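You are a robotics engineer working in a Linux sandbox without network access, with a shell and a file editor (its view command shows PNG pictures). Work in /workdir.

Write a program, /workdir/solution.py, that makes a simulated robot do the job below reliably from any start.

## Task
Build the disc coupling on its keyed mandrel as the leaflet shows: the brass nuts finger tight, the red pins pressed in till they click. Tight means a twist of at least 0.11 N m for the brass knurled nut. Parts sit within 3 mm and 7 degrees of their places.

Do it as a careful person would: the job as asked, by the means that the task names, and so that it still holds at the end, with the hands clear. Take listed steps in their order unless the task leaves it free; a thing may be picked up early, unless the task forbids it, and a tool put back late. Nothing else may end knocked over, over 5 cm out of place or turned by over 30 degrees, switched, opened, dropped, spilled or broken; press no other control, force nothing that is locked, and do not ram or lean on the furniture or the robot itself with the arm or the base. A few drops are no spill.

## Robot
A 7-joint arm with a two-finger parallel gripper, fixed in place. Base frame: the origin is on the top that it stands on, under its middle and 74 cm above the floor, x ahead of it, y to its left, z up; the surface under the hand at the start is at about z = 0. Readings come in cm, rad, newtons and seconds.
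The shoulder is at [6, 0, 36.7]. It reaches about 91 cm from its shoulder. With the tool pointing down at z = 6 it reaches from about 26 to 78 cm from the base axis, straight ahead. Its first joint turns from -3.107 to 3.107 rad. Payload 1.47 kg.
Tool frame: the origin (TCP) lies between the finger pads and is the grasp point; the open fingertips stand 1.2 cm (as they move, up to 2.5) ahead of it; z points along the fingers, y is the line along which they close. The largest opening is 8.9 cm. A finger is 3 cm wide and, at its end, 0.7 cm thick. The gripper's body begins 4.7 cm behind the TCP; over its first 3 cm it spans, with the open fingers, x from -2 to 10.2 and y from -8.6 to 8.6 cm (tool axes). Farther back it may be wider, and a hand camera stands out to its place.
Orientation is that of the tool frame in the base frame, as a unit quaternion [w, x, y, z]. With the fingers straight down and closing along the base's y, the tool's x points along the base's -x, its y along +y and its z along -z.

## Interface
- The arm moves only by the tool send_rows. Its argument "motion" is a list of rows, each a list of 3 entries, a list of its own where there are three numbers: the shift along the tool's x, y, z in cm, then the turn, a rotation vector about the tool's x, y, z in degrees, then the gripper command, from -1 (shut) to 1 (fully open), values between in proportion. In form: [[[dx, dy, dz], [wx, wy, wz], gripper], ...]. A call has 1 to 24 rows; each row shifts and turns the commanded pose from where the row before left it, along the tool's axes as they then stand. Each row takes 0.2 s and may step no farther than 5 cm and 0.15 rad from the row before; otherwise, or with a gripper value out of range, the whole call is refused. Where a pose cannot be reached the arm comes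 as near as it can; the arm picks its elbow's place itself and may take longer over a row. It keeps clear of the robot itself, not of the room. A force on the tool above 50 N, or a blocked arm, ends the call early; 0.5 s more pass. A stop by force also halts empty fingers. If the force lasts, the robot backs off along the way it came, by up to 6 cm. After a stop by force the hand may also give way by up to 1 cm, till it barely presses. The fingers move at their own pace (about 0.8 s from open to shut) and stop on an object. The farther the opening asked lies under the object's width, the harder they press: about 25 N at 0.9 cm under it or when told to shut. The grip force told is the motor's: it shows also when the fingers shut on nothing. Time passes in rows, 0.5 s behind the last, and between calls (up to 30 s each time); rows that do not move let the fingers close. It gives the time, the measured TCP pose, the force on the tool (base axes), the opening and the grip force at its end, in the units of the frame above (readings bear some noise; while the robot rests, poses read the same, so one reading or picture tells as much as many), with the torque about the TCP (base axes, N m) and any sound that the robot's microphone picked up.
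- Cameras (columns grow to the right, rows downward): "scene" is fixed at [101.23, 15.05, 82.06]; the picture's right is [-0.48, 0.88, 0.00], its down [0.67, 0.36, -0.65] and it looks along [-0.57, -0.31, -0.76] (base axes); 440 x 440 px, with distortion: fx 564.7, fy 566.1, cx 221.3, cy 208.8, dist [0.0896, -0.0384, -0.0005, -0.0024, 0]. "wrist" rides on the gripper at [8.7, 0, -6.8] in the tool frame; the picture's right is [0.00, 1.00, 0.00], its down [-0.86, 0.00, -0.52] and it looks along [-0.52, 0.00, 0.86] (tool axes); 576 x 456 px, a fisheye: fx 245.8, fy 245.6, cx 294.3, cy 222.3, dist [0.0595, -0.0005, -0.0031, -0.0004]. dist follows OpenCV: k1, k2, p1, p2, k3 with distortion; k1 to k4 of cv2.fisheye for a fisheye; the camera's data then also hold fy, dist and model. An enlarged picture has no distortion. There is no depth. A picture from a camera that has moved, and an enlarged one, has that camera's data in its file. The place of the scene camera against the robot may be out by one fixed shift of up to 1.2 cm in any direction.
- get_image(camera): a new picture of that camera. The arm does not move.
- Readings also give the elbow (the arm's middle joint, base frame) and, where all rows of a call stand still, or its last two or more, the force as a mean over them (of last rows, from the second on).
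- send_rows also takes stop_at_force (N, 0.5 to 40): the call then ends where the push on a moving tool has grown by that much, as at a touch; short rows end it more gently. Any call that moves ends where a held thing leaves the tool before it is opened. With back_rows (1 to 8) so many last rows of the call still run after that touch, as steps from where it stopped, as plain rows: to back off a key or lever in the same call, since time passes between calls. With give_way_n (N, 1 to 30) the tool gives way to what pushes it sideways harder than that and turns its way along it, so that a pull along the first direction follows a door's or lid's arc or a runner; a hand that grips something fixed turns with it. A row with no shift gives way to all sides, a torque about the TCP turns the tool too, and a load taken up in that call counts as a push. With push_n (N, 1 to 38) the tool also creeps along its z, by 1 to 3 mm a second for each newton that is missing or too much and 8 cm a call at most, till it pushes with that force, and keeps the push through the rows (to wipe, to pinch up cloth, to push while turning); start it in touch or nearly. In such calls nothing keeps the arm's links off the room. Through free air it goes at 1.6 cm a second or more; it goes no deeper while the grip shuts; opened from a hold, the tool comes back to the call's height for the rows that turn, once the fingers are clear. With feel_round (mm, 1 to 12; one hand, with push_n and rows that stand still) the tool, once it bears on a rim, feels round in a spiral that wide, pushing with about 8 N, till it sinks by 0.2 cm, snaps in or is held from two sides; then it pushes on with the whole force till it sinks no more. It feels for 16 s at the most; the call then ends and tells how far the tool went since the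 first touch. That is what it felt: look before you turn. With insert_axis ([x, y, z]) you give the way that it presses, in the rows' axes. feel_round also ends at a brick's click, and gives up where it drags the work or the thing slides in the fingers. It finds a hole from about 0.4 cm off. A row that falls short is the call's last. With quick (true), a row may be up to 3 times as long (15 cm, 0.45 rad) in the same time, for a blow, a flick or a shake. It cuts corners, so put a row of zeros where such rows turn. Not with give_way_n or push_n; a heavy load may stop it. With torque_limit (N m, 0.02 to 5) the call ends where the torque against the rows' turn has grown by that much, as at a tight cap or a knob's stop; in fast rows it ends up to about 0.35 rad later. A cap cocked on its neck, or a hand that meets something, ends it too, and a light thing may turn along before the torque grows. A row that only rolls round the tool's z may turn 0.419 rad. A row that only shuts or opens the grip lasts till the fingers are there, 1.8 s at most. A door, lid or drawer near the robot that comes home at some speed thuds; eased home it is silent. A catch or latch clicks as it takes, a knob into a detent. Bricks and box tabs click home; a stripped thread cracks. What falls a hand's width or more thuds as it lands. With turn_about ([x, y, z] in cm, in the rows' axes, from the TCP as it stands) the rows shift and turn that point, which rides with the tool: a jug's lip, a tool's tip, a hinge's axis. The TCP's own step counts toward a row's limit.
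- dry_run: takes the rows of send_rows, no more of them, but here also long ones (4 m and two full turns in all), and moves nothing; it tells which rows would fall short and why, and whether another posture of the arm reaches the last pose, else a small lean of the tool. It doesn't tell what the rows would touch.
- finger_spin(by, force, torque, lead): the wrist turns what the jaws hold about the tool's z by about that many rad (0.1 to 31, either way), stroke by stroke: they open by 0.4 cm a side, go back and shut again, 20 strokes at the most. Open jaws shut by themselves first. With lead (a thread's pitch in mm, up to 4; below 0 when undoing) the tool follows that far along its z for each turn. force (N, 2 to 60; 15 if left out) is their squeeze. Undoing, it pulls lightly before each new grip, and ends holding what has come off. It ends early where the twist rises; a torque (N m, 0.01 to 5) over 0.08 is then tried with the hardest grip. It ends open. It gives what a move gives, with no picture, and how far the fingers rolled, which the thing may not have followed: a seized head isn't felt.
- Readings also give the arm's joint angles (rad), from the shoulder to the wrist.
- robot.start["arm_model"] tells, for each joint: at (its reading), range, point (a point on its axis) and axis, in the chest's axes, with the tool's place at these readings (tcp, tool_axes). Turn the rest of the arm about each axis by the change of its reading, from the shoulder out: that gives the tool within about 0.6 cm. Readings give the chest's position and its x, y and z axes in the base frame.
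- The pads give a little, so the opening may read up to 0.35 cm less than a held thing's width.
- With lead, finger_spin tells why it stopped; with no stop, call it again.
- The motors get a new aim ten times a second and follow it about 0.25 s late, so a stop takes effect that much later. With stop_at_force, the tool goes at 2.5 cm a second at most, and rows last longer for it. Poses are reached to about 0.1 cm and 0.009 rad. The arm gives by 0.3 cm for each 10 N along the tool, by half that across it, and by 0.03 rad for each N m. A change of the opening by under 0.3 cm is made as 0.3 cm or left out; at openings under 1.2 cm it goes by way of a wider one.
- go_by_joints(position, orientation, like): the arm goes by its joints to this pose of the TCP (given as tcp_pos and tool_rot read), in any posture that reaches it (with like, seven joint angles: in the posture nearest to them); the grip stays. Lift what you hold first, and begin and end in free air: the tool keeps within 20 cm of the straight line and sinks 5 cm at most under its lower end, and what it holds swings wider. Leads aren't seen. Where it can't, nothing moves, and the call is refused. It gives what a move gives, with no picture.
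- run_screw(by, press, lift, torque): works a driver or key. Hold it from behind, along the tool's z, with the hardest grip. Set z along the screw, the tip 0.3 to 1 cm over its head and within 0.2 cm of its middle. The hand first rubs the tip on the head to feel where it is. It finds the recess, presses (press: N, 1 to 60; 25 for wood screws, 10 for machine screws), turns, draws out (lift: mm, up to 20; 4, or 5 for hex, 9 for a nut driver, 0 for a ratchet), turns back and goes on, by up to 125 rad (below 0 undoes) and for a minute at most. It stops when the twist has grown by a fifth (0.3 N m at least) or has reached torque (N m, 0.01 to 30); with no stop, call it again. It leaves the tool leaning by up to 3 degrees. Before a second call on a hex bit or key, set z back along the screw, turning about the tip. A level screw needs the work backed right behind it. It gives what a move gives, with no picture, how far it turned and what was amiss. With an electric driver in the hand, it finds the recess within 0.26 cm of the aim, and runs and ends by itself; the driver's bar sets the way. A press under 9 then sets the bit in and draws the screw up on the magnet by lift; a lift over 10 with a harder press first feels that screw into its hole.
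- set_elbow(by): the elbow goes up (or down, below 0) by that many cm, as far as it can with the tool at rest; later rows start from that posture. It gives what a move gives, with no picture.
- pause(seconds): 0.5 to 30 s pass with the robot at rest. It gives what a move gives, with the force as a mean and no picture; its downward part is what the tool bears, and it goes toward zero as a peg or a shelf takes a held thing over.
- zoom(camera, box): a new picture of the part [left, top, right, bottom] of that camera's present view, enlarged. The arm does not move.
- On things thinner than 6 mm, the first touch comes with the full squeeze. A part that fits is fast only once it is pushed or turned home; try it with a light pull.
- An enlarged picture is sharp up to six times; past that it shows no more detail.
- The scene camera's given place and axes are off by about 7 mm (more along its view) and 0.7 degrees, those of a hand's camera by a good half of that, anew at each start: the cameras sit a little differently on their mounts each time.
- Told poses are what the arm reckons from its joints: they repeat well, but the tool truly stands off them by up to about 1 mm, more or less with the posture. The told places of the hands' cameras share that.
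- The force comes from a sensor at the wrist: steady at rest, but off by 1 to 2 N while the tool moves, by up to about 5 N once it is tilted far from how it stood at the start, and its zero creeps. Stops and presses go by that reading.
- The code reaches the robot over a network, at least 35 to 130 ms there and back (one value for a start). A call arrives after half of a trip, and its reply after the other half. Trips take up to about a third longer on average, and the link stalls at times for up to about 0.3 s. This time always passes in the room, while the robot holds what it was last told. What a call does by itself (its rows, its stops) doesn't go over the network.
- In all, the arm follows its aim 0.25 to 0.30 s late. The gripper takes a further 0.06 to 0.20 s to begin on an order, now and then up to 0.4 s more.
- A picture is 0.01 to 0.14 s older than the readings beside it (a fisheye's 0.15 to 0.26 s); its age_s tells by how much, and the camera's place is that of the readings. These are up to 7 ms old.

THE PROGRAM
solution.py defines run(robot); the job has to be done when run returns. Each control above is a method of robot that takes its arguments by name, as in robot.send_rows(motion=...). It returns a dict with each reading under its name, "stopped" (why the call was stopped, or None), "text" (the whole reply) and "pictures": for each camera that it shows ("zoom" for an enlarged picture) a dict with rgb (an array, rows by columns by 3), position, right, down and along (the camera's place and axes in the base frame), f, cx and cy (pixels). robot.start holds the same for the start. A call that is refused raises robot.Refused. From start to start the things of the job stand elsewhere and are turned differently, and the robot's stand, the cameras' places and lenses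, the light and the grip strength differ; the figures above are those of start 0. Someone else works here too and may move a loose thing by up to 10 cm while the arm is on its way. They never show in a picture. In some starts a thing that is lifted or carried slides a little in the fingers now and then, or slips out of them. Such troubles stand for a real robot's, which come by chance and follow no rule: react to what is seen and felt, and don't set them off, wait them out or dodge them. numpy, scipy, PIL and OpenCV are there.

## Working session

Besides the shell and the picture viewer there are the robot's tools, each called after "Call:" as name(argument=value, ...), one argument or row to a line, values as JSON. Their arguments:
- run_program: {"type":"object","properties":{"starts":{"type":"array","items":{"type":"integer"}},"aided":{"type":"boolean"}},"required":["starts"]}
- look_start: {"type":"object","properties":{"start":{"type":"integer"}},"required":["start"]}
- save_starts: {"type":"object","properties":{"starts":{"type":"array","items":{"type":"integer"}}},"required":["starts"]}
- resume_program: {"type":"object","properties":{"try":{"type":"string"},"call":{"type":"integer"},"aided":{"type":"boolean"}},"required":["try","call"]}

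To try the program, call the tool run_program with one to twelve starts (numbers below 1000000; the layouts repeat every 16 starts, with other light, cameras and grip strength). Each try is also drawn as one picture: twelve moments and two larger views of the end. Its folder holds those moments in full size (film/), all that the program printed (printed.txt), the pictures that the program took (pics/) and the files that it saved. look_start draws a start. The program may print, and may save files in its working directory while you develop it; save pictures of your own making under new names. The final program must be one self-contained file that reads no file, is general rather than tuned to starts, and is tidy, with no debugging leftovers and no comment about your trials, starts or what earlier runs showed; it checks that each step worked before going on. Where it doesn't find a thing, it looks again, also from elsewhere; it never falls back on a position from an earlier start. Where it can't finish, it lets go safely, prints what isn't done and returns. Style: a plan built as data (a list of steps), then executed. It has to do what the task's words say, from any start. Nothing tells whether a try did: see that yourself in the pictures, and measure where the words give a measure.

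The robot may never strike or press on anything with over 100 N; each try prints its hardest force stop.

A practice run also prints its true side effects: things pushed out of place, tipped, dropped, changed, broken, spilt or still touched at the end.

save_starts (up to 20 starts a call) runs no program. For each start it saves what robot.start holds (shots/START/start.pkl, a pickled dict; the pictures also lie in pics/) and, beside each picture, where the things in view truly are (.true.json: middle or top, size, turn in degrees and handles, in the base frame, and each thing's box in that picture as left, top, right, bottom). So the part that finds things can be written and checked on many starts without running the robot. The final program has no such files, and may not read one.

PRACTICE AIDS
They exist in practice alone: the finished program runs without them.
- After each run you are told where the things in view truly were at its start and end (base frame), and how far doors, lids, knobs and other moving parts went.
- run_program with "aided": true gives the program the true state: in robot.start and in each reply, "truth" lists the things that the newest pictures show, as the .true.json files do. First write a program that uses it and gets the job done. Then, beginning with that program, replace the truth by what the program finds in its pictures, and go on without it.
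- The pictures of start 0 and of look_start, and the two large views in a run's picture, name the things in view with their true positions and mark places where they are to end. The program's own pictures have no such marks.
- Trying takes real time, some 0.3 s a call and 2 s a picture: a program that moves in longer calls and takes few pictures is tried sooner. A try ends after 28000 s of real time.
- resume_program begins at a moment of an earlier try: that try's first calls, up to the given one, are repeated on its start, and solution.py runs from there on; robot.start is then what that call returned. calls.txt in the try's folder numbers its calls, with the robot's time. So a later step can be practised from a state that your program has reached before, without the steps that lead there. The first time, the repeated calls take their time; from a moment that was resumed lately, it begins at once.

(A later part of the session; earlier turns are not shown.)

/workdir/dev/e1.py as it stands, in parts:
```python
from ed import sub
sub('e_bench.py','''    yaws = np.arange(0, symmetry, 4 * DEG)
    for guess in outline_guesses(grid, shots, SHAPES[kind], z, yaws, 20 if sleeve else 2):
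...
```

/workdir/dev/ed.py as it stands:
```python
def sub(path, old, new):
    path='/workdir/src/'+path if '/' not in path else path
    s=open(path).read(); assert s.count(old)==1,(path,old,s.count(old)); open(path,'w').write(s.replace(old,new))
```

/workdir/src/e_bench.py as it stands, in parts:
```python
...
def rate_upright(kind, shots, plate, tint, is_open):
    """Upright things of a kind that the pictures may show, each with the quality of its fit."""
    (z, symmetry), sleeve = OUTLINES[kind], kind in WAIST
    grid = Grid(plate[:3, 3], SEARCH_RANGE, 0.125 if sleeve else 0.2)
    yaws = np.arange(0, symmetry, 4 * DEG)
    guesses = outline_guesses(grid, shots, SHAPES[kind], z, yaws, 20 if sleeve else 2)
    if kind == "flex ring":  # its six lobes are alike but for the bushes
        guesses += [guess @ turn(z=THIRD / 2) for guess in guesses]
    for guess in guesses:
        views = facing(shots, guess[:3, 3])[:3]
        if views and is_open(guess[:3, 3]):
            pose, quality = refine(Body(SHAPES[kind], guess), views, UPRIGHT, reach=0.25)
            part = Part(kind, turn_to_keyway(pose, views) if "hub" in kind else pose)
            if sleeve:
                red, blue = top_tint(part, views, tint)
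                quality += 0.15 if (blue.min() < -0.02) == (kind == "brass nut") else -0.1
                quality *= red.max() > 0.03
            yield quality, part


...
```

```bash
cd /workdir; cat src/g_scout.py
```

```text
# ---------------------------------------------------------------- moving and looking

SURVEY_HEIGHT, INSPECTION_HEIGHT = 32, 14
NEAR_VIEWS = [(-13, 0), (-13, 25), (13, 25), (13, 0), (13, -25), (-13, -25)]
FAR_VIEWS = [(-13, 42), (13, 42), (34, 22), (34, 0), (34, -22), (13, -42), (-13, -42)]


class Missing(Setback):
    """A part is not where it was thought to be."""


class Scout:
    """Takes the hand about the bench and keeps track of what is where."""

    def __init__(self, robot):
        self.arm, self.bench = Arm(robot), Bench(shift(40))
        self.load = self.hold = self.held = None

    def planner(self, without=(), extra=()):
        parts = [part for part in self.bench.parts if part not in without]
        return Planner(self.arm.model, self.bench, [*parts, *extra])

    def riders(self):
        """Points of the hand and of what it holds, in the tool frame."""
        load = [apply(self.held, self.load.shape.skin[::9])] if self.load else []
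        return np.vstack([hand_cloud(self.arm.opening), *load])

    def rise(self, extra=0.0):
        """Goes straight up till the hand is clear of all things."""
        poses = [self.arm.pose, *self.arm.model.forward(self.arm.joints[None])[0]]
        height = self.planner().shortfall(poses, self.riders(), extra)
        if height > 0.3:
            self.arm.glide(raised(self.arm.pose, height), step=1.0)

    def travel(self, pose, joints):
        """Goes to the pose, or as far above it as is needed to stay clear of all things."""
        planner, cloud = self.planner(), self.riders()
        last = self.arm.model.follow(raised(pose, planner.shortfall(pose, cloud)), joints)
        for skipped in (0, 2, 4, 6) if last is not None else ():
            for route in islice(planner.routes(self.arm.joints, last, cloud), skipped, skipped + 1):
                with suppress(Refusal):
                    for posture in route:
                        self.arm.swing(posture)
                    return
        raise Refusal("there is no clear way for the arm")

    def go_to_any(self, choices):
        """Travels to the first of some (pose, joints) that the arm can get to."""
        choices = list(islice(choices, 5))
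        for extra, (pose, joints) in product((0, 5), choices):
            with suppress(Refusal):
                self.rise(extra)
                self.travel(pose, joints)
                self.arm.settle()
                return pose
        raise Refusal("the arm cannot get there")

    def visit(self, poses, costs):
        """Goes to the best of several viewpoints."""
        joints, strain = self.arm.model.solve(poses)
        folded = np.clip(joints[:, 3] - ELBOW_FOLDED, 0, None)
        order = np.argsort(strain + 10 * folded + costs)[:np.isfinite(strain).sum()]
        self.go_to_any((poses[k], joints[k]) for k in order if self.bench.is_off_the_wall(poses[k]))

    def overlook(self, place, height=SURVEY_HEIGHT):
        """Brings the camera over a place, or as near to that as the arm reaches."""
        shoulder = self.arm.model.shoulder[:2]
        away = place[:2] - shoulder
        bearing, poses, costs = np.arctan2(away[1], away[0]), [], []
        for reach, aside in product(np.arange(28, 82, 4), np.arange(-120, 121, 60) * DEG):
            pose = hand_down(bearing + aside, 25 * DEG)
            pose[:2, 3] = shoulder + polar(reach, bearing) - (pose @ self.arm.camera)[:2, 3]
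            poses.append(raised(pose, height))
            costs.append(abs(reach - np.hypot(*away)) / 4 + 0.2 * abs(aside))
        self.visit(poses, costs)

    def sides(self, place):
        """Yields each time that the camera has come to another side of a place."""
        away = place - self.arm.model.shoulder
        for heading in np.arctan2(away[1], away[0]) + np.array([0, THIRD, -THIRD]):
            with suppress(Refusal):
                self.visit([shift(*place[:2], 14) @ hand_down(heading)], [0])
                yield

    def plate_candidates(self):
        start = self.arm.robot.start
        yield from plate_guesses([Shot(picture, Mount()) for picture in start["pictures"].values()])
        for _ in self.sides(np.array(start["tcp_pos"])):
            yield from plate_guesses([self.arm.picture()])

    def find_mandrel(self):
        for guess in self.plate_candidates():
            self.bench = Bench(guess)
            self.overlook(guess[:3, 3])
            shot = self.arm.close_up(guess[:3, 3], 10)
            fit = max((locate_plate(guess @ turn(z=yaw), shot, 3) for yaw in (0, np.pi / 2)),
                      key=lambda fit: fit.quality)
            if fit.quality > 0.5:
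                self.bench = Bench(levelled(fit.pose))
                return shot
        raise Setback("the mandrel is nowhere to be seen")

    def scan(self, views):
        """Wide and enlarged pictures from over places that are given in the plate's frame.

        Places for which the arm would have to turn its back on the plate are left out.
        """
        mandrel, shoulder = self.bench.mandrel, self.arm.model.shoulder
        places, wide_shots, close_ups = apply(mandrel.pose, [(*view, 0) for view in views]), [], []
        for place in places[(places - shoulder)[:, :2] @ (mandrel.middle - shoulder)[:2] > 0]:
            with suppress(Refusal):
                self.overlook(place)
                if self.arm.opening < MAX_OPENING - 0.5:
                    self.arm.jaws(MAX_OPENING)
                wide_shots.append(self.arm.picture())
                close_ups.append(self.arm.close_up(place, 20))
        if not wide_shots:
            raise Setback("the bench could not be looked over")
        return wide_shots, close_ups

    def survey(self):
        """Finds the mandrel and the parts, and calibrates the camera on the way."""
        shots = [self.find_mandrel()]
        mandrel, mount = self.bench.mandrel, self.arm.mount
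        wide_shots, close_ups = self.scan(NEAR_VIEWS)
        shots += close_ups
        mandrel.pose = calibrate(mount, mandrel.pose, shots).pose
        self.bench.take_stock(wide_shots, close_ups)
        shots += [self.arm.close_up(mandrel.points[::50]) for _ in self.sides(mandrel.middle)]
        mandrel.pose = turn_to_key(calibrate(mount, mandrel.pose, shots).pose, shots)
        self.bench.depth = BEHIND_THE_PLATE

    def inspect(self, guess):
        """Yields (quality, part) for what lies there, from more sides while it stays in doubt."""
        spot, shots = self.bench.ground(guess.middle), []
        with suppress(Refusal):
            self.overlook(spot, INSPECTION_HEIGHT)
            for _ in chain([None], self.sides(spot)):
                shots = [self.arm.close_up(guess.points[::20], 1.5), *shots[:1]]
                quality, part = self.bench.recognise(guess.kind, spot, shots)
                trace("inspected", guess.kind, len(shots), quality, part.tilt, part.middle, shot=shots[0], body=part.body)
                yield quality, part
                if quality < 0.45:
                    return

    def seek(self, kind, shots, least):
        """Has a close look at the likeliest places of a fallen part, and notes the best find."""
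        best = None
        for quality, part in chain(*map(self.inspect, self.bench.likely_fallen(kind, shots)[:3])):
            if quality > least:
                least, best = quality, part
            if quality > 0.75:
                break
        if best:
            self.bench.loose.append(best)

    def look_again(self):
        """Surveys the loose parts anew; farther out too, unless all of them show clearly."""
        wide_shots, close_ups = [], []
        for views, least in ((NEAR_VIEWS, 0.62), (FAR_VIEWS, 0.45)):
            for gathered, more in zip((wide_shots, close_ups), self.scan(views)):
                gathered += more
            self.bench.take_stock(wide_shots, close_ups)
            for kind in self.bench.lacking().elements():
                self.seek(kind, close_ups, least)
                self.bench.map_relief(wide_shots + close_ups)
            trace("looked again", dict(self.bench.lacking()), [(p.kind[:5], p.tilt, p.middle.round(1).tolist()) for p in self.bench.loose if p.kind in JOINTS])
            if not self.bench.lacking():
                return

    def pinpoint(self, part):
        """Locates a loose part closely from where the hand is; it may rest another way up."""
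        shot = self.arm.close_up(part.points[::20], 1.0)
        others = self.bench.bodies_near(part.pose, part)
        fit = locate_loose(part, [shot], others)
        if part.kind == "brass nut" or fit.quality < 0.7:
            if part.slot is None:
                other = identify(part.kind, self.bench.ground(part.middle), [shot], others)
            else:
                other = locate(part.body, [shot], dict.fromkeys(range(3), (0.4, 0.1)),
                               [0.15, 0.15, 0.15, 0.05, 0.05, 0.1], others)
            fit = other if other.quality > fit.quality + 0.05 else fit
        trace("pinpoint", part.kind, fit.quality, (fit.pose - part.pose)[:3, 3], part.tilt, Part(part.kind, fit.pose).tilt, shot=shot, body=Body(part.shape, fit.pose))
        if fit.quality < 0.4:
            self.bench.loose.remove(part)
            self.bench.mirages.append(part.pose)
            raise Missing(f"the {part.kind} is not where it was")
        part.pose = fit.pose

    def check_grip(self):
        self.arm.settle()
        if self.arm.opening < 0.3:
            kind, self.load = self.load.kind, None
            raise Missing(f"the {kind} has slipped out of the fingers")

    def check_load(self):
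        """Measures how the held part sits in the fingers, and whether it has slid down."""
        self.check_grip()
        arm, part = self.arm, self.load
        body = Body(part.shape, arm.pose @ self.held)
        shot = arm.close_up(apply(body.pose, part.shape.skin[::20]), 0.8)
        as_taken, pivot = (arm.pose @ shift(z=2) @ turn(y=np.arctan2(-pose[2, 0], -pose[2, 2]))
                           for pose in (self.hold.pose, arm.pose))
        fit = locate(body, [shot], {0: (0.1, 0.1)}, [0.3, 0.05, 0.06, 0.01, 0.01, 0.05],
                     pivot=as_taken)
        slid = locate(body, [shot], {0: (0.1, 0.1), 2: (0.9, 0.1), 4: (24 * DEG, 3 * DEG)},
                      [0.06, 0.05, 0.6, 0.01, 0.2, 0.05], pivot=pivot)
        trace("held", part.kind, fit.quality, untwist(inverse(pivot) @ fit.pose @ inverse(body.pose) @ pivot), slid.quality, untwist(inverse(pivot) @ slid.pose @ inverse(body.pose) @ pivot), arm.opening, shot=shot, body=Body(part.shape, fit.pose))
        fit = slid if slid.quality > fit.quality + 0.07 else fit
        if fit.quality < 0.45:
            raise Setback(f"the {part.kind} sits askew in the fingers")
        self.held = inverse(arm.pose) @ fit.pose

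    def sight(self, parts):
        """An enlarged picture of parts of the stack, past what the hand holds."""
        shot = self.arm.close_up(np.vstack([part.points[::40] for part in parts]), 0.3)
        if self.load:
            shot.blockers.append(Body(self.load.shape, self.arm.pose @ self.held))
        return shot

    def fit_stack(self, parts, shots):
        """Where the first of some built parts seems to be, as the arm stands now.

        The key lets the parts swivel a little, which is noted.
        """
        body, mandrel = joined(parts), self.bench.mandrel
        others = [] if mandrel in parts else [mandrel.body]
        fit = locate(body, shots, {0: (0.15, 0.15), 1: (0.15, 0.15), 5: (10 * DEG, 2 * DEG)},
                     [0.15, 0.15, 0.07, 0.003, 0.003, 0.1], others)
        trace("stack", parts[0].kind, fit.quality, untwist(inverse(body.pose) @ fit.pose), shot=shots[-1], body=Body(body.shape, fit.pose))
        if fit.quality < 0.35:
            raise Setback(f"the {parts[0].kind} is not seen in its place")
        swivel = turn(z=yaw_of(fit.pose) - yaw_of(body.pose))
        for part in parts if others else ():
            part.pose = mandrel.pose @ swivel @ inverse(mandrel.pose) @ part.pose
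        return fit.pose

    def sighting(self, part, lean):
        """Whether a built part, leaning by up to `lean`, shows from here; its height is noted."""
        stack = self.bench.guides(part.kind)
        with suppress(Setback):
            shot = self.sight(stack)
            seen = self.fit_stack(stack, [shot]) @ inverse(stack[0].pose) @ part.pose
            across = 0.03 if part.kind in WAIST else 0.1
            fit = locate(Body(part.shape, seen), [shot],
                         {0: (0, 0.1), 2: (1.4, 0.07), 3: (lean, 4 * DEG), 4: (lean, 4 * DEG)},
                         [across, across, 1, 0.02 + lean / 2, 0.02 + lean / 2, 0.05],
                         self.bench.bodies_near(part.pose, part))
            trace("sighting", part.kind, fit.quality, untwist(inverse(seen) @ fit.pose), "height", fit.pose[2, 3] - seen[2, 3] + self.bench.height_of(part), shot=shot, body=Body(part.shape, fit.pose))
            rise = fit.pose[2, 3] - seen[2, 3]
            if fit.quality > 0.55 and self.bench.height_of(part) + rise > -0.4:
                part.pose = raised(part.pose, rise)
                return True
        return False

    def is_seated(self, part, allowance, lean=0.0):
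        """Whether a built part stands no higher than that over its seat, as seen from any side."""
        self.rise()
        self.arm.settle()
        seen = False
        for _ in chain([None], self.sides(self.bench.mandrel.middle)):
            if self.sighting(part, lean):
                seen = True
                if self.bench.height_of(part) < allowance:
                    return True
        if not seen:
            self.bench.built.remove(part)
            raise Missing(f"the {part.kind} is not in its place")
        return False
```

```bash
cd /workdir; cat src/h_builder.py src/i_plan.py
```

```text
# ---------------------------------------------------------------- handling parts

class Unreachable(Setback):
    """A grasp is beyond the arm; another may do."""


class Handler(Scout):
    """Picks parts up and sets them down."""

    def __init__(self, robot):
        super().__init__(robot)
        self.failed = []

    def distrust(self, hold):
        """A cost for the likeness of a grasp to those that have failed."""
        return sum(1.5 + 2.5 * (hold.pose[:3, 0] @ pose[:3, 0] > 0.85) for pose in self.failed
                   if gap(hold.pose, pose) < 1.5 and lean_between(hold.pose, pose) < 5 * DEG)

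    def options(self, part, planner, to_place=False, ways=grasps):
        """Yields (cost, index, grasp, joints) for the usable grasps of a part, the best first."""
        holds = ways(part, yaw_of(self.bench.mandrel.pose))
        costs = [np.inf if to_place and not hold.fit_to_place else hold.cost + self.distrust(hold)
                 for hold in holds]
        openings = [(hold.width, hold.opening) for hold in holds]
        for index, cost, joints in planner.rank([hold.pose for hold in holds], openings, costs):
            yield cost, index, holds[index], joints

    def descend(self, target, force=4):
        """Goes down to the pose, pausing short of it; tells whether nothing stopped the hand."""
        return all(self.arm.glide(raised(target, height), step=0.5, stop_at_force=force)
                   for height in (0.5, 0) if self.arm.pose[2, 3] > target[2, 3] + height + 0.1)

    def reach_for(self, part, ways, index, joints):
        """Takes the hand down to one of the grasps that `ways` gives, as the part truly lies."""
        arm, north, tilt = self.arm, yaw_of(self.bench.mandrel.pose), part.tilt
        planned = ways(part, north)[index]
        self.failed.append(planned.pose)
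        self.rise()
        arm.jaws(planned.opening)
        try:
            self.go_to_any([(planned.pose, joints)])
        except Refusal:
            raise Unreachable(f"the hand cannot get over the {part.kind} that way") from None
        self.pinpoint(part)
        hold = ways(part, north)[index] if part.tilt == tilt else None
        if not hold or hold.pose[:3, 1] @ planned.pose[:3, 1] < np.cos(15 * DEG):
            raise Unreachable(f"the {part.kind} rests otherwise than it seemed")
        if not arm.can_glide(hold.pose):
            trace("unreachable", hold.pose[:3, 3], arm.joints)
            raise Unreachable(f"the hand cannot get down to the {part.kind} that way")
        if not self.descend(hold.pose) and arm.pose[2, 3] > hold.pose[2, 3] + 0.2:
            raise Missing(f"the hand met something over the {part.kind}")
        trace("at grasp", untwist(inverse(hold.pose) @ arm.pose), arm.force)
        return hold

    def pick(self, part, index, joints, ways=grasps):
        arm, hold = self.arm, self.reach_for(part, ways, index, joints)
        arm.jaws(0)
        trace("shut", arm.opening, hold.width, arm.force)
        self.bench.loose.remove(part)
        if not -0.4 - hold.play < arm.opening - hold.width < 0.2:
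            arm.jaws(hold.opening)
            raise Missing(f"the fingers did not close on the {part.kind}")
        self.failed.pop()
        self.load, self.hold, self.held = part, hold, inverse(arm.pose) @ part.pose
        self.held[1, 3], part.slot = (inverse(hold.pose) @ part.pose)[1, 3], None
        arm.glide(raised(arm.pose, 1.2), step=0.3)
        trace("lifted", arm.force, arm.opening)
        self.rise()
        self.check_grip()

    def let_go(self):
        self.load = None
        self.arm.jaws(self.hold.width + 0.6)

    def parking(self, planner):
        """Yields (pose, joints) to set the held part down at, such that it is easy to take."""
        part, width = self.load, self.hold.width
        tool = frame(rotation=self.hold.pose[:3, :3]) @ turn(y=self.hold.tip)
        middle = apply(tool @ self.held, (0, 0, WAIST.get(part.kind, 0)))
        fingers = [hand_points(round(opening, 1))[0] for opening in (width, width + 0.6)]
        lowest = apply(tool, np.vstack([self.riders(), *fingers]))[:, 2].min()
        tool = shift(*-middle[:2], 0.1 - lowest) @ tool
        moves = planner.free_places(self.arm.pose[:3, 3])
        costs = np.arange(len(moves)) / 60
        if part.tilt in (LYING, PROPPED):
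            again = pinch((0, 0, 0.7), 0.15, 1.4, part.heading, 55 * DEG, -1.1).pose
            usable = planner.rank([move @ again for move in moves], [(1.4, 2.3)] * len(moves), costs)
            costs = np.full(len(moves), np.inf)
            for index, cost, _ in islice(usable, 30):
                costs[index] = cost
        for index, _, joints in planner.rank([move @ tool for move in moves],
                                             [(width, width + 0.6)] * len(moves), costs):
            yield moves[index] @ tool, joints

    def set_down(self):
        """Stands or lays the held part on a free spot of the bench, or else where it was."""
        if self.load.overturned:
            return self.stand_up()
        part, back = self.load, (self.hold.pose, self.arm.model.solve([self.hold.pose])[0][0])
        pose = self.go_to_any([*islice(self.parking(self.planner()), 4), back])
        self.descend(raised(pose, -0.15), force=3)
        trace("set down", part.kind, (self.arm.pose - pose)[:3, 3], self.arm.force, self.arm.reply["stopped"], self.arm.pose[:3, 3])
        self.check_grip()
        tilt, part.pose = LYING if part.tilt == PROPPED else part.tilt, self.arm.pose @ self.held
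        if tilt and not self.hold.tip:
            part.pose = resting(part.kind, self.bench.ground(part.middle), part.heading, tilt).pose
        elif not tilt:
            part.pose = raised(levelled(part.pose), self.bench.ground(part.middle)[2])
        self.let_go()
        self.bench.loose.append(part)
        self.rise()
        if self.hold.tip:
            raise Missing(f"the {part.kind} has been turned over and has to be found anew")

    def dangle(self):
        """Points the fingers down; the hub swivels between their tips and hangs straight."""
        arm, tips = self.arm, shift(z=tip_depth(self.hold.width))
        x, _, z = apply(inverse(tips) @ self.held, (0, 0, FLANGES[self.load.kind][1]))
        self.held = tips @ turn(y=-np.arctan2(x, z)) @ inverse(tips) @ self.held
        self.rise(extra=2)
        arm.glide(frame(arm.pose[:3, 3]) @ hand_down(yaw_of(arm.pose)), step=1.0)
        return apply(inverse(tips) @ self.held, self.load.shape.skin[::5])

    def stand_up(self):
        """Lets a hanging hub touch the bench, then draws it along and down onto its foot."""
        arm, width, points = self.arm, self.hold.width, self.dangle()
        forward, angles = -np.sign(self.held[0, 2]), np.linspace(0, np.pi / 2, 10)
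        heights = np.array([apply(turn(y=-forward * a), points)[:, 2].max() for a in angles])
        ahead = 1.3 * angles[1] * (np.cumsum(heights) - heights[0]) - 5
        path = [shift(forward * x, 0, z + tip_depth(width)) @ hand_down(0)
                for x, z in zip(ahead, heights)]
        lane = np.array([(forward * x, y, 0.2) for x in range(-7, 8) for y in range(-4, 5)])
        planner = self.planner()
        moves = planner.free_places(arm.pose[:3, 3])
        costs = [k / 60 + 5 * (planner.wide.headroom(apply(move, lane), 0.8) < 0)
                 for k, move in enumerate(moves)]
        ways = planner.rank([move @ path[-1] for move in moves], [(width, width + 0.6)] * len(moves),
                            costs)
        start = self.go_to_any((moves[k] @ path[0], joints) for k, _, joints in ways)
        self.check_grip()
        self.descend(raised(start, -1), force=3)
        excess, unloaded = np.clip((arm.pose - start)[2, 3], -1, 1), arm.force
        arm.jaws(arm.opening - 0.2)
        trace("dangling", excess, arm.force, arm.opening, arm.reply["grasp_force"])
        for pose, angle in zip(path[1:], angles[1:]):
            arm.glide(raised(start @ inverse(path[0]) @ pose, excess * np.cos(angle)), 0.4,
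                      stop_at_force=10)
            trace("drawn", angle, arm.force, arm.opening, bool(arm.reply["stopped"]))
            if np.linalg.norm(arm.force - unloaded) > 20:
                break
        self.let_go()
        self.rise()
        raise Missing("the hub has been stood up and has to be found anew")

    def relocate(self, part):
        """Moves a part to where it is easier to take; tells whether it has any grasp."""
        planner, found = self.planner([part]), []
        for ways in (grasps, skew_grasps) if part.kind in WAIST else (grasps,):
            found += [(cost, index, joints, ways) for cost, index, _, joints
                      in islice(self.options(part, planner, ways=ways), 1)]
            if found and found[0][0] < 8:
                break
        if found:
            trace("relocate", part.kind, part.middle, [(round(f[0], 1), f[3].__name__) for f in found])
            self.pick(part, *min(found, key=lambda way: way[0])[1:])
            self.set_down()
        return bool(found)

    def sweep(self, part):
        """Pushes a part that has no grasp into the open, if there is a way to."""
        planner, ways = self.planner([part]), pushes(part, yaw_of(self.bench.mandrel.pose))
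        costs = [way.cost + self.distrust(way) + planner.crowding(part, way.pose) for way in ways]
        for index, _, joints in planner.rank([way.pose for way in ways], [(0,)] * len(ways), costs):
            start = self.reach_for(part, pushes, index, joints).pose
            self.arm.glide(frame(push_stroke(part, start)) @ start, 0.3, stop_at_force=5)
            trace("swept", part.kind, part.middle, push_stroke(part, start), self.arm.force, self.arm.reply["stopped"])
            self.rise()
            raise Missing(f"the {part.kind} has been pushed aside and has to be found anew")

    def free_up(self, part):
        """Makes room round a part that has no grasp; tells whether anything could be moved."""
        near = [other for other in self.bench.loose
                if other.kind in JOINTS and 0 < gap(other.pose, part.pose) < 9]
        if any(self.options(part, self.planner([part, *near]))) and any(map(self.relocate, near)):
            return True
        self.sweep(part)
        return False

    def make_room(self):
        """Moves away the small parts that could hardly be reached once the stack stands."""
        if self.bench.lacking():
            self.look_again()
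        plate = self.bench.mandrel.pose
        stack = [Part(kind, nominal_seat(kind, slot, plate))
                 for kind, joint in JOINTS.items() for slot in range(len(joint.angles))]
        for part in sorted(self.bench.loose, key=lambda part: -gap(part.pose, plate)):
            if part.kind in WAIST and gap(part.pose, plate) < 13:
                movable = [other for other in self.bench.loose if other.kind in JOINTS]
                if next(self.options(part, self.planner(movable, stack)), [np.inf])[0] > 4:
                    self.relocate(part)

    def deliveries(self, part, slot, held, width, planner):
        """Yields (cost, turn, joints) for the ways to bring a held part to its seat."""
        place = raised(self.bench.seat(part.kind, slot), release_height(part))
        turns = like_turns(part.kind)
        for index, cost, joints in planner.rank(
                [place @ like @ inverse(held) for like in turns],
                [(width, width + 0.6)] * len(turns), [0] * len(turns)):
            yield cost, turns[index], joints

    def holds_to_fit(self, part, slot):
        """Yields (cost, part, index, joints) for good grasps that also serve to fit the part."""
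        planner, best = self.planner([part]), 6.0
        for cost, index, hold, joints in islice(self.options(part, planner, True), 12):
            if cost > best - 0.3:
                return
            held = inverse(hold.pose) @ part.pose
            cost += next(self.deliveries(part, slot, held, hold.width, planner), [np.inf])[0]
            if cost < best:
                best = cost
                yield cost, part, index, joints

    def fetch(self, kind):
        """Picks up a part, moving things first if need be; returns the slot that it can go to."""
        for _ in range(8):
            parts = [part for part in self.bench.loose if part.kind == kind]
            parts = [part for part in parts if part.slot is not None] or parts
            if not parts:
                raise Missing(f"no {kind} is to be seen")
            with suppress(Unreachable):
                for slot in self.bench.free_slots(kind, self.arm.model.shoulder):
                    holds = [hold for part in parts for hold in self.holds_to_fit(part, slot)]
                    if holds:
                        trace("fetch", kind, slot, min(hold[0] for hold in holds))
                        self.pick(*min(holds, key=lambda hold: hold[0])[1:])
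                        return slot
                if not any(map(self.relocate, parts)) and not any(map(self.free_up, parts)):
                    break
        self.bench.mirages += [part.pose for part in parts]
        raise Missing(f"no {kind} can be taken hold of")


# ---------------------------------------------------------------- building

TWIST_AIMED_AT, LEAST_TWIST, THREAD_PITCH_MM = 0.16, 0.12, 1.0
PRESS_FORCES = (24, 32, 40)
# How high a pin that has wedged in its hole may stand, and how far lean, to be pressed in.
PIN_WEDGED = (1.9, 8 * DEG)
FEELERS = [(0, 0), (0, 0), *(polar(radius, k * np.pi / 3 + radius * 5)
                            for radius in (0.15, 0.3) for k in range(6))]


class Builder(Handler):
    """Fits and fastens the parts."""

    def aim(self, kind, slot):
        """Brings the held part over its seat; returns the pose that it is to take there."""
        guides, entry = self.bench.guides(kind), JOINTS[kind].entry
        place = self.bench.seat(kind, slot)
        ways = self.deliveries(self.load, slot, self.held, self.hold.width, self.planner())
        pose = self.go_to_any((place @ like @ inverse(self.held), joints) for _, like, joints in ways)
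        like = inverse(place) @ pose @ self.held
        self.check_load()
        shots = [self.sight(guides)]
        goal = self.bench.seat(kind, slot, self.fit_stack(guides, shots)) @ like
        if not self.arm.glide(raised(goal, entry + 1) @ inverse(self.held), 0.5, stop_at_force=4):
            self.check_grip()
            raise Setback(f"the {kind} met something on its way down")
        self.check_load()
        shots.append(self.sight(guides))
        return self.bench.seat(kind, slot, self.fit_stack(guides, shots)) @ like

    def insert(self, kind, slot):
        """Lowers the held part along its guide, feeling round if it catches on the top."""
        arm, entry, release = self.arm, JOINTS[kind].entry, release_height(self.load)
        goal, bottom = self.aim(kind, slot), release - 0.15
        for offset in FEELERS:
            seated = shift(*offset) @ goal @ inverse(self.held)
            for height in (0.6, 0.25):
                arm.glide(raised(seated, entry + height), step=0.3)
            trace("poised", (arm.pose - seated)[:3, 3], arm.force)
            arm.glide(raised(seated, max(entry - 1.3, bottom)), 0.12, stop_at_force=9)
            trace("entered", (arm.pose - seated)[:3, 3], arm.force, arm.reply["stopped"])
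            if not arm.reply["stopped"] and entry - 1.3 > bottom:
                arm.glide(raised(seated, bottom), 0.25, stop_at_force=9)
                trace("lowered", (arm.pose - seated)[:3, 3], arm.force, arm.reply["stopped"])
            if kind not in WAIST:
                self.check_load()
            height = (arm.pose @ self.held - goal)[2, 3]
            if height < release + 0.25:
                return
            arm.glide(raised(arm.pose, entry + 1 - height), step=0.4)
            self.check_load()
        raise Setback(f"the {kind} does not go on")

    def spin(self, angle):
        """Turns the nut between the fingers; returns the twist at which it stopped, or zero."""
        text = self.arm.command("finger_spin", by=angle, force=15, torque=TWIST_AIMED_AT,
                                lead=THREAD_PITCH_MM)["text"]
        self.arm.aimed, self.arm.grip = self.arm.pose, 2 * self.arm.opening / MAX_OPENING - 1
        trace("spin", self.arm.pose[:3, 3], self.arm.force, self.arm.reply["time_s"], text[text.find("fingers rolled"):][:300])
        slipped = re.search(r"strokes slip, at about (\d+\.\d+)", text)
        return float(slipped[1]) if slipped else TWIST_AIMED_AT * ("rose to the torque" in text)

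    def put_on(self, kind):
        """Takes a part to a slot and leaves it there; a nut is started on its thread."""
        slot = self.fetch(kind)
        part = self.load
        with suppress(Missing):
            self.insert(kind, slot)
            if kind == "brass nut" and self.arm.pose[2, 2] < -0.998:
                self.spin(2 * np.pi)
        self.let_go()
        part.slot, part.pose = slot, raised(self.bench.seat(kind, slot), JOINTS[kind].release)
        self.bench.built.append(part)
        allowed = PIN_WEDGED if kind == "red pin" else (JOINTS[kind].release + 0.35,)
        if not self.is_seated(part, *allowed):
            self.bench.loose.append(self.bench.built.pop())
            raise Setback(f"the {kind} has not gone all the way on")
        if kind not in ("brass nut", "red pin"):
            part.pose = self.bench.seat(kind, slot)
        return part

    def place(self, kind, number):
        """Sees to it that so many parts of a kind are on the stack; returns the last one.

        A part that can only get to another slot than the one that is due is stood there and
        taken anew.
        """
        if sum(part.kind == kind for part in self.bench.built) < number:
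            due = self.bench.free_slots(kind, self.arm.model.shoulder)[0]
            if self.put_on(kind).slot != due:
                self.bench.loose.append(self.bench.built.pop())
                self.put_on(kind)
        return self.bench.built[-1]

    def hover(self, part, height, openings):
        """Brings the upright hand over a built part.

        Returns the tool pose that has the fingertips `height` above the part's seat.
        """
        self.rise()
        self.arm.jaws(openings[0])
        place = self.bench.seat(part.kind, part.slot)
        holds = [shift(z=height + tip_depth(openings[-1])) @ hand_down(heading)
                 for heading in np.arange(0, 360, 30) * DEG]
        ways = self.planner([part]).rank([place @ hold for hold in holds], [openings] * len(holds),
                                         [0] * len(holds))
        hold = inverse(place) @ self.go_to_any((place @ holds[k], joints) for k, _, joints in ways)
        guides = self.bench.guides(part.kind)
        base = self.fit_stack(guides, [self.sight(guides)])
        return self.bench.seat(part.kind, part.slot, base) @ hold

    def tighten(self, number):
        """Runs a nut down its stud till the twist shows that it is tight."""
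        arm, nut = self.arm, self.place("brass nut", number)
        home = self.hover(nut, 0.55, (2.6, 2 * RADIUS[nut.kind]))
        if not self.descend(raised(home, self.bench.height_of(nut))):
            raise Setback("the fingers met something over the nut")
        for _ in range(5):
            twist_reached = self.spin(31)
            if twist_reached:
                break
            follow = max((home - arm.pose)[2, 3] + 0.05, -0.4)
            arm.glide(raised(arm.pose, follow), 0.2, stop_at_force=5)
        self.arm.jaws(2.6)
        if not self.is_seated(nut, 0.3) or twist_reached < LEAST_TWIST:
            raise Setback("the nut is not tight")
        nut.pose = self.bench.seat(nut.kind, nut.slot)

    def press(self, number):
        """Presses a pin in with the shut fingers, harder each time, till it clicks."""
        arm, pin = self.arm, self.place("red pin", number)
        home = self.hover(pin, PIN_LENGTH, (0,))
        if not self.descend(raised(home, 2.1)):
            raise Setback("the fingers met something over the pin")
        for force in PRESS_FORCES:
            arm.glide(raised(home, 0.3), 0.15, stop_at_force=6)
            trace("touch", (arm.pose - home)[:3, 3], arm.force, arm.reply.get("heard"), bool(arm.reply["stopped"]))
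            arm.glide(raised(arm.aimed, -2.5), 0.11, stop_at_force=force)
            clicked = bool(arm.reply.get("heard"))
            trace("press", force, (arm.pose - home)[:3, 3], arm.force, arm.reply.get("heard"), bool(arm.reply["stopped"]))
            arm.glide(raised(home, 2.1), 0.4)
            if clicked:
                break
        if not self.is_seated(pin, 0.35 if clicked else 0.2):
            raise Setback("the pin has not clicked home")
        pin.pose = self.bench.seat(pin.kind, pin.slot)

    def recover(self, setback):
        """Frees the hand and, if a part has gone astray, finds out anew what lies where."""
        try:
            if self.load:
                self.check_grip()
                self.set_down()
        except Missing as loss:
            setback = loss
        if isinstance(setback, Missing):
            self.look_again()

    def withdraw(self):
        """Puts down whatever the hand still holds, right below it if need be, and clears off."""
        with suppress(Setback):
            if self.load:
                self.set_down()
        with suppress(Setback):
            if self.load:
                lowest = apply(self.arm.pose, self.riders())[:, 2].min()
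                self.descend(raised(self.arm.pose, -lowest), force=3)
                self.let_go()
            self.rise(extra=6)


# ---------------------------------------------------------------- the plan

Step = namedtuple("Step", "name action arguments")
TRIES = 9
PLAN = [
    Step("survey the bench", Builder.survey, ()),
    Step("make room round the mandrel", Builder.make_room, ()),
    Step("fit the studded hub", Builder.place, ("studded hub", 1)),
    *(Step(f"fit spacer bush {n}", Builder.place, ("spacer bush", n)) for n in (1, 2, 3)),
    Step("fit the flex ring", Builder.place, ("flex ring", 1)),
    *(step for n in (1, 2, 3) for step in (
        Step(f"start brass nut {n}", Builder.place, ("brass nut", n)),
        Step(f"tighten brass nut {n}", Builder.tighten, (n,)))),
    Step("fit the drilled hub", Builder.place, ("drilled hub", 1)),
    *(step for n in (1, 2, 3) for step in (
        Step(f"insert red pin {n}", Builder.place, ("red pin", n)),
        Step(f"press red pin {n}", Builder.press, (n,))))]


def attempt(builder, step):
    """Carries a step out, recovering from setbacks; tells whether it worked."""
    setback = None
    for _ in range(TRIES):
        try:
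            if setback:
                builder.recover(setback)
            step.action(builder, *step.arguments)
            return True
        except Setback as new:
            print(f"{step.name}: {new}")
            trace("SETBACK", new)
            setback = new
    return False


def run(robot):
    builder = Builder(robot)
    for index, step in enumerate(PLAN):
        trace("STEP", step.name, builder=builder)
        if not attempt(builder, step):
            print("Not done:", ", ".join(step.name for step in PLAN[index:]))
            break
    builder.withdraw()
```

```bash
cd /workdir; cat dev/mk.sh dev/harness.py dev/strip.py dev/ed.py; cat dev/mock.py | head -120
```

```text
#!/bin/sh
cd /workdir && cat src/[a-z]_*.py dev/harness.py $1 > solution.py && python -c "import solution" && rm -rf __pycache__


# ---- development harness (not part of the final program)
import pickle as _pickle, time as _time, traceback as _traceback, os as _os
_STATE = {"robot": None, "n": 0}


def trace(*items, shot=None, body=None, builder=None):
    calls = len(_STATE["robot"].log) - 1
    def show(v):
        if isinstance(v, np.ndarray):
            return "[" + " ".join(f"{x:.3f}" if len(v) == 6 and k > 2 else f"{x:.2f}" for k, x in enumerate(v)) + "]"
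        return f"{v:.2f}" if isinstance(v, float) else str(v).replace("\n", " | ")
    _STATE["lines"].append(f"{calls} " + " ".join(map(show, items)))
    open("trace.txt", "a").write(_STATE["lines"][-1] + "\n")
    if shot is not None:
        im = (shot.rgb * 255).astype(np.uint8).copy()
        for p in shot.project(apply(body.pose, shot.visible_edges(body)[:, :3])):
            cv2.circle(im, (int(p[0] * 16), int(p[1] * 16)), 16, (255, 0, 255), -1, cv2.LINE_AA, 4)
        cv2.imwrite(f"fit_{calls:04d}_{items[0]}.jpg", im[..., ::-1])
    if builder is not None:
        b = builder.bench
        _pickle.dump(dict(mount=builder.arm.mount.error, plate=b.mandrel.pose, corner=b.grid.corner, tint=b.tint, relief=b.relief.astype(np.float16), open=b.open,
                          built=[(p.kind, p.pose, p.slot) for p in b.built], loose=[(p.kind, p.pose, p.slot) for p in b.loose], grip=builder.arm.grip, step=items[1]),
                     open(f"state_{calls:04d}.pkl", "wb"))


class _Logged:
    def __init__(self, robot):
        self._robot, self.start, self.Refused, self.log = robot, robot.start, robot.Refused, []
        self.log.append(("start", {}, robot.start))

    def __getattr__(self, name):
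        def call(**arguments):
            try:
                reply = getattr(self._robot, name)(**arguments)
            except self._robot.Refused as refusal:
                self.log.append((name, arguments, {"refused": str(refusal)}))
                trace("REFUSED", name, refusal)
                raise
            self.log.append((name, arguments, reply))
            if reply.get("heard"):
                trace("HEARD", reply["heard"])
            if reply.get("stopped") and "as much as was asked" not in reply["stopped"]:
                trace("STOPPED", name, reply["stopped"], reply["tcp_pos"], reply["opening"])
            return reply
        return call


def _harness(main):
    def run(robot):
        logged = _Logged(robot)
        _STATE.update(robot=logged, lines=[])
        began = _time.process_time()
        try:
            main(logged)
        except Exception:
            print(_traceback.format_exc()[-1500:])
        print("cpu", round(_time.process_time() - began, 1), "calls", len(logged.log))
        _pickle.dump(logged.log, open("log.pkl", "wb"))
    return run


def _resumed(robot, folder, call):
    """A builder in the state saved at `call` of an earlier try, with the arm where it is now."""
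    now = robot.start
    robot.start = _pickle.load(open(f"/workdir/runs/{folder}/log.pkl", "rb"))[0][2]
    state = _pickle.load(open(f"/workdir/runs/{folder}/state_{call:04d}.pkl", "rb"))
    builder = Builder(robot)
    builder.arm.note(robot.pause(seconds=0.5))
    builder.arm.aimed, builder.arm.grip, builder.arm.mount.error = builder.arm.pose, state["grip"], state["mount"]
    b = builder.bench = Bench(state["plate"])
    b.grid.corner, b.tint, b.relief, b.open = state["corner"], state["tint"], state["relief"].astype(np.float32), state["open"]
    b.built, b.loose = [Part(*p) for p in state["built"]], [Part(*p) for p in state["loose"]]
    return builder, [s.name for s in PLAN].index(state["step"])


_run, run = run, _harness(run)
"""Builds the final, self-contained solution.py from src/ without the trace calls."""
import ast, glob, sys
src = ''.join(open(f).read() for f in sorted(glob.glob('/workdir/src/[a-z]_*.py')))
drop = set()
for node in ast.walk(ast.parse(src)):
    if isinstance(node, ast.Expr) and isinstance(node.value, ast.Call) and getattr(node.value.func, 'id', '') == 'trace':
        drop |= set(range(node.lineno, node.end_lineno + 1))
out = ''.join(l for k, l in enumerate(src.splitlines(True), 1) if k not in drop)
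ast.parse(out); assert 'trace' not in out
open(sys.argv[1] if len(sys.argv) > 1 else '/workdir/solution.py', 'w').write(out)
for k, l in enumerate(out.splitlines(), 1):
    if len(l) > 100: print('long', k, len(l), l.strip()[:60])
print(len(out.splitlines()), 'lines')
def sub(path, old, new):
    path='/workdir/src/'+path if '/' not in path else path
    s=open(path).read(); assert s.count(old)==1,(path,old,s.count(old)); open(path,'w').write(s.replace(old,new))
from load import *
import time,sys,types,traceback
from k8 import bench_of
class Refused(Exception): pass
class Fake:
    Refused=Refused
    def __init__(s,start):
        s.start=start; s.K=Kinematics(start); s.j=np.array(start['joint angles']); s.pose=pose_of(start); s.op=8.87; s.n=0; s.spun=0; s.b=None
    def reply(s,**k):
        x,y,z,w=Rotation.from_matrix(s.pose[:3,:3]).as_quat(); s.n+=1
        return {'tool_rot':[w,x,y,z],'tcp_pos':s.pose[:3,3].copy(),'joint angles':s.j,'opening':s.op,'wrist_force':[0,0,0],'stopped':None,'text':'','time_s':0,**k}
    def send_rows(s,motion,stop_at_force=None):
        assert 1<=len(motion)<=24
        for d,w,g in motion:
            assert np.linalg.norm(d)<=5 and np.linalg.norm(w)*DEG<=.15 and -1<=g<=1
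            p=s.pose@twist(np.array([*d,*(np.array(w)*DEG)]))
            if stop_at_force and stop_at_force>=20: return s.reply(heard='snap',stopped='force')
            j=s.K.follow(p,s.j)
            if j is None:
                s.K.high+=.06; j=s.K.follow(p,s.j); s.K.high-=.06
            if j is None: s.notes.append(f'SHORT {p[:3,3].round(1)} {p[:3,2].round(2)} {s.j.round(2)} {s.K.descend(p[None],s.j[None])[0].round(2)}'); return s.reply(stopped='fell short')
            s.pose,s.j=p,j
            want=(g+1)/2*8.9
            if want<s.op and not s.b.load:
                f=sys._getframe(); w=0
                while f:
                    if f.f_code.co_name=='pick' and want==0: w=f.f_locals['hold'].width
                    f=f.f_back
                s.op=max(want,w)
            elif want>s.op or not s.b.load: s.op=want
        return s.reply()
    def dry_run(s,motion):
        p,j=s.pose,s.j
        for d,w,g in motion:
            for k in range(5):
                p=p@twist(np.array([*d,*(np.array(w)*DEG)])/5); j=s.K.follow(p,j)
                if j is None: s.notes.append('DRY'); return {'would fall short':[1]}
        return {}
    def pause(s,seconds): return s.reply()
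    def go_by_joints(s,position,orientation,like):
        s.j=np.array(like); s.pose=s.K.forward(s.j[None])[0][0]; return s.reply()
    def finger_spin(s,by,**k):
        s.op=2.45; s.spun+=by>10
        return s.reply(text='rose to the torque' if by>10 and s.spun%3==0 else '')
def one(seed):
    bench,K=bench_of(seed); log=pickle.load(open(survey_dir(seed)+'/log.pkl','rb'))
    r=Fake(log[0][2]); r.notes=notes=[]
    def trace(*a,**k):
        if a[0] in('relocate','SETBACK'): notes.append(f'{a[0]} {a[1]}')
        if a[0]=='fetch': notes.append(f'{a[1][:3]}{a[2]}:{a[3]:.1f}')
    core.trace=trace
    core.Arm.close_up=lambda *a,**k: types.SimpleNamespace(blockers=[])
    core.locate=core.refine=lambda body,*a,**k: Fit(body.pose,.9)
    core.identify=lambda *a,**k: Fit(None,0)
    import os
    mode=os.environ.get('FALL')
    if mode:
        rs=np.random.RandomState(seed)
        for p in bench.loose:
            if p.kind in STANCES and (p.kind in WAIST or p.kind=='studded hub') and p.tilt!=PROPPED and gap(p.pose,bench.mandrel.pose)>9:
                t=rs.choice([t for t in STANCES[p.kind] if t and t!=PROPPED]); p.pose=resting(p.kind,p.middle*[1,1,0],rs.rand()*6.28,float(t)).pose
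    def look(b):
        notes.append('LOOK')
        p=b.bench.loose[-1]; p.pose=levelled(p.pose) if p.kind=='studded hub' else resting(p.kind,p.middle*[1,1,0],p.heading,90).pose
    def survey(b): b.bench=bench; r.b=b
    core.PLAN[0]=Step('s',survey,())
    core.Scout.look_again=look
    old=core.Scout.__dict__.get('_is',core.Scout.is_seated); core.Scout._is=old
    def is_seated(b,part,allow,lean=0):
        if allow<.36 and JOINTS[part.kind].release: part.pose=b.bench.seat(part.kind,part.slot)
        return old(b,part,allow,lean)
    core.Scout.is_seated=is_seated
    t=time.time()
    try: core.run(r)
    except Exception: notes.append(traceback.format_exc())
    return f'{seed} {time.time()-t:.0f}s calls {r.n} '+' '.join(notes)
if __name__=='__main__':
  from multiprocessing import Pool
  cv2.setNumThreads(1)
  for l in Pool(2,maxtasksperchild=1).imap(one,list(map(int,sys.argv[1:])) or range(16)): print(l,flush=True)
```

```bash
cd /workdir/dev; python - <<'E'
from ed import sub
sub('e_bench.py','20 if sleeve else 2)','20 if sleeve else 5)')
E
cat load.py | head -40; cat k35.py; head -30 ../runs/024_start111/trace.txt | cut -c1-400
```

```text
import glob, pickle, subprocess, os
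import numpy as np
src=''.join(open(f).read() for f in sorted(glob.glob('/workdir/src/[a-z]_*.py')))
open('/workdir/dev/core.py','w').write(src)
from core import *
import core
def pose_of(r):
    w,x,y,z=r['tool_rot']; return frame(r['tcp_pos'],Rotation.from_quat([x,y,z,w]).as_matrix())
def load(path,mount=None):
    log=pickle.load(open(path+'/log.pkl','rb'))
    mount=mount or Mount(); shots=[]; truth={}
    for i,(name,args,r) in enumerate(log):
        if 'tcp_pos' in r: pose,op=pose_of(r),r['opening']
        if name in('get_image','zoom'):
            pic=list(r['pictures'].values())[0]
            s=Shot(pic,mount,Body(hand_shape(op),pose)); s.kind=name; s.index=i; s.truth=r.get('truth'); shots.append(s)
        t=r.get('truth') or []
        if isinstance(t,dict): t=t.get('things',[])
        for th in t: truth[(th['name'],tuple(np.round(th['centre'],0)))]=th
    return log,shots,list(truth.values()),mount
def survey_dir(s): return glob.glob(f'/workdir/runs/00[789]_start{s}')[0]
def save(name,ims,n=4,sc=1.0):
    ims=[np.clip(i*255,0,255).astype(np.uint8) if i.dtype!=np.uint8 else i for i in ims]
    ims=[np.dstack([i]*3) if i.ndim==2 else i for i in ims]
    if sc!=1: ims=[cv2.resize(i,None,fx=sc,fy=sc,interpolation=cv2.INTER_AREA if sc<1 else cv2.INTER_NEAREST) for i in ims]
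    w=max(i.shape[1] for i in ims);h=max(i.shape[0] for i in ims)
    W=np.zeros((h*((len(ims)+n-1)//n),w*n,3),np.uint8)
    for k,i in enumerate(ims): W[(k//n)*h:(k//n)*h+i.shape[0],(k%n)*w:(k%n)*w+i.shape[1]]=i
    cv2.imwrite('/workdir/pics/'+name,W[...,::-1])
def overlay(shot,bodies,others=(),im=None):
    im=(shot.rgb*255).astype(np.uint8).copy() if im is None else im
    for k,b in enumerate(bodies):
        e=shot.visible_edges(b,others)
        for p in shot.project(apply(b.pose,e[:,:3])):
            cv2.circle(im,(int(p[0]*16),int(p[1]*16)),14,[(255,0,255),(0,255,255),(255,128,0)][k%3],-1,cv2.LINE_AA,4)
    return im
from k21 import *
import time,sys,re
def light(folder,lo,hi,mount):
    log=pickle.load(open(f'/workdir/runs/{folder}/log.pkl','rb')); shots=[]
    for i,(name,args,r) in enumerate(log):
        if 'tcp_pos' in r: pose,op=pose_of(r),r['opening']
        if name in('get_image','zoom') and any(a<=i<=b for a,b in zip(lo,hi)):
            s=Shot(list(r['pictures'].values())[0],mount,Body(hand_shape(op),pose)); s.kind=name; s.index=i; s.truth=r.get('truth'); shots.append(s)
    return shots
def things(z):
    t=z.truth or []; return t.get('things',[]) if isinstance(t,dict) else t
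def rescan(folder,lo,hi):
    calls=sorted(int(f[-8:-4]) for f in glob.glob(f'/workdir/runs/{folder}/state_*.pkl'))
    B,log=state(folder,max(c for c in calls if c<=lo)); del log
    sh=light(folder,[0,lo],[calls[1],hi],B.arm.mount)
    first=[z for k,z in enumerate(sh) if z.index<=calls[1] and z.kind=='zoom' and sh[k-1].kind=='get_image' and z.index==sh[k-1].index+1]
    B0,_=state(folder,calls[1]); B.bench.first_sight=(first[-6:],np.vstack([p.points for p in B0.bench.loose if p.kind in JOINTS]))
    now=[z for z in sh if z.index>=lo]
    return B,[z for z in now if z.kind=='get_image'],[z for z in now if z.kind=='zoom']
def one(job):
    B,wide,close=rescan(*job); out=[]
    core.trace=lambda *a,**k:out.append(str(a))
    t=time.time(); B.bench.take_stock(wide,close)
    hub=[p for p in B.bench.loose if p.kind=='studded hub']
    out.append(f'{job} {time.time()-t:.0f}s lacking {dict(B.bench.lacking())} {[(p.tilt,p.middle.round(1)) for p in hub]}')
    for p in hub:
        out.append(str([(round(c,2),i) for c,i,h,j in islice(B.options(p,B.planner([p])),5)]))
    ims=[overlay(z,[hub[0].body]) for z in facing(close,hub[0].middle)[:1]] if hub else []
    return '\n'.join(out),ims
if __name__=='__main__':
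  from multiprocessing import Pool
  cv2.setNumThreads(1); ims=[]
  for l,i in Pool(2).imap(one,[('019_start1',65,92),('019_start2',138,175),('019_start3',91,127),('019_start5',66,98)]): print(l,flush=True); ims+=i
  save('a.png',ims,2)
0 STEP survey the bench
43 STEP make room round the mandrel
70 looked again {} [('red p', 90, [38.7, -65.9, 0.7]), ('red p', 90, [30.5, -48.9, 0.7]), ('red p', 112, [19.2, -53.5, 0.7]), ('drill', 0, [10.1, -55.0, -0.0]), ('studd', 0, [16.3, -33.6, 0.0]), ('flex ', 0, [34.2, -37.9, 0.0]), ('space', 0, [27.8, -59.2, 0.5]), ('space', 0, [25.9, -47.5, 0.5]), ('space', 0, [22.2, -64.1, 0.5]), ('brass', 0, [1.9, -27.3, 0.8]), ('brass', 0, [25.6, -39.8, 0.8]), ('
70 relocate spacer bush [25.86 -47.54 0.50]
75 pinpoint spacer bush 0.83 [-0.09 -0.05 0.00] 0 0
78 at grasp [-0.05 -0.06 -0.02 -0.004 -0.006 0.005] [0.20 0.20 -0.20]
79 shut 1.36 1.40 [0.20 0.12 -0.01]
80 lifted [0.20 -0.30 -0.30] 1.36
87 set down spacer bush [-0.02 -0.05 -0.12] [0.20 -0.30 -0.40] None [6.17 -40.93 2.74]
90 STEP fit the studded hub
90 fetch studded hub 0 0.90
94 pinpoint studded hub 0.76 [0.10 -0.11 0.01] 0 0
97 at grasp [0.01 0.05 -0.02 -0.000 -0.003 0.002] [0.10 -0.10 -0.10]
98 shut 6.99 7.04 [0.31 -0.17 0.17]
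99 lifted [0.20 -0.20 -3.40] 6.99
106 held studded hub 0.71 [-0.10 0.02 -0.01 0.002 -0.001 -0.003] 0.67 [-0.02 0.03 -0.10 0.004 0.001 0.018] 6.99
107 stack mandrel 0.87 [-0.02 0.03 0.01 0.001 0.001 -0.001]
110 held studded hub 0.70 [0.03 -0.01 -0.01 -0.003 0.000 0.003] 0.69 [0.03 -0.01 0.02 -0.002 0.001 -0.001] 6.99
111 stack mandrel 0.88 [-0.02 0.03 -0.00 0.001 0.002 -0.001]
113 poised [-0.02 -0.00 6.71] [0.20 -0.10 -3.30]
114 entered [-0.05 -0.01 5.15] [0.30 -0.30 -3.00] None
115 lowered [-0.01 -0.00 0.04] [0.20 1.00 1.40] None
117 held studded hub 0.58 [0.02 -0.01 -0.02 0.001 -0.003 0.000] 0.62 [0.01 0.00 -0.02 0.001 -0.006 -0.005] 6.99
121 stack mandrel 0.63 [-0.03 0.00 0.02 0.001 0.002 -0.002]
121 sighting studded hub 0.74 [-0.03 -0.00 0.08 0.000 0.005 -0.010] height 0.08
121 STEP fit spacer bush 1
121 fetch spacer bush 0 2.10
126 pinpoint spacer bush 0.65 [-0.05 -0.07 -0.00] 0 0
129 at grasp [0.02 0.01 0.01 0.004 0.001 0.000] [0.40 -0.20 -0.20]
130 shut 1.36 1.40 [0.36 -0.41 0.26]
```

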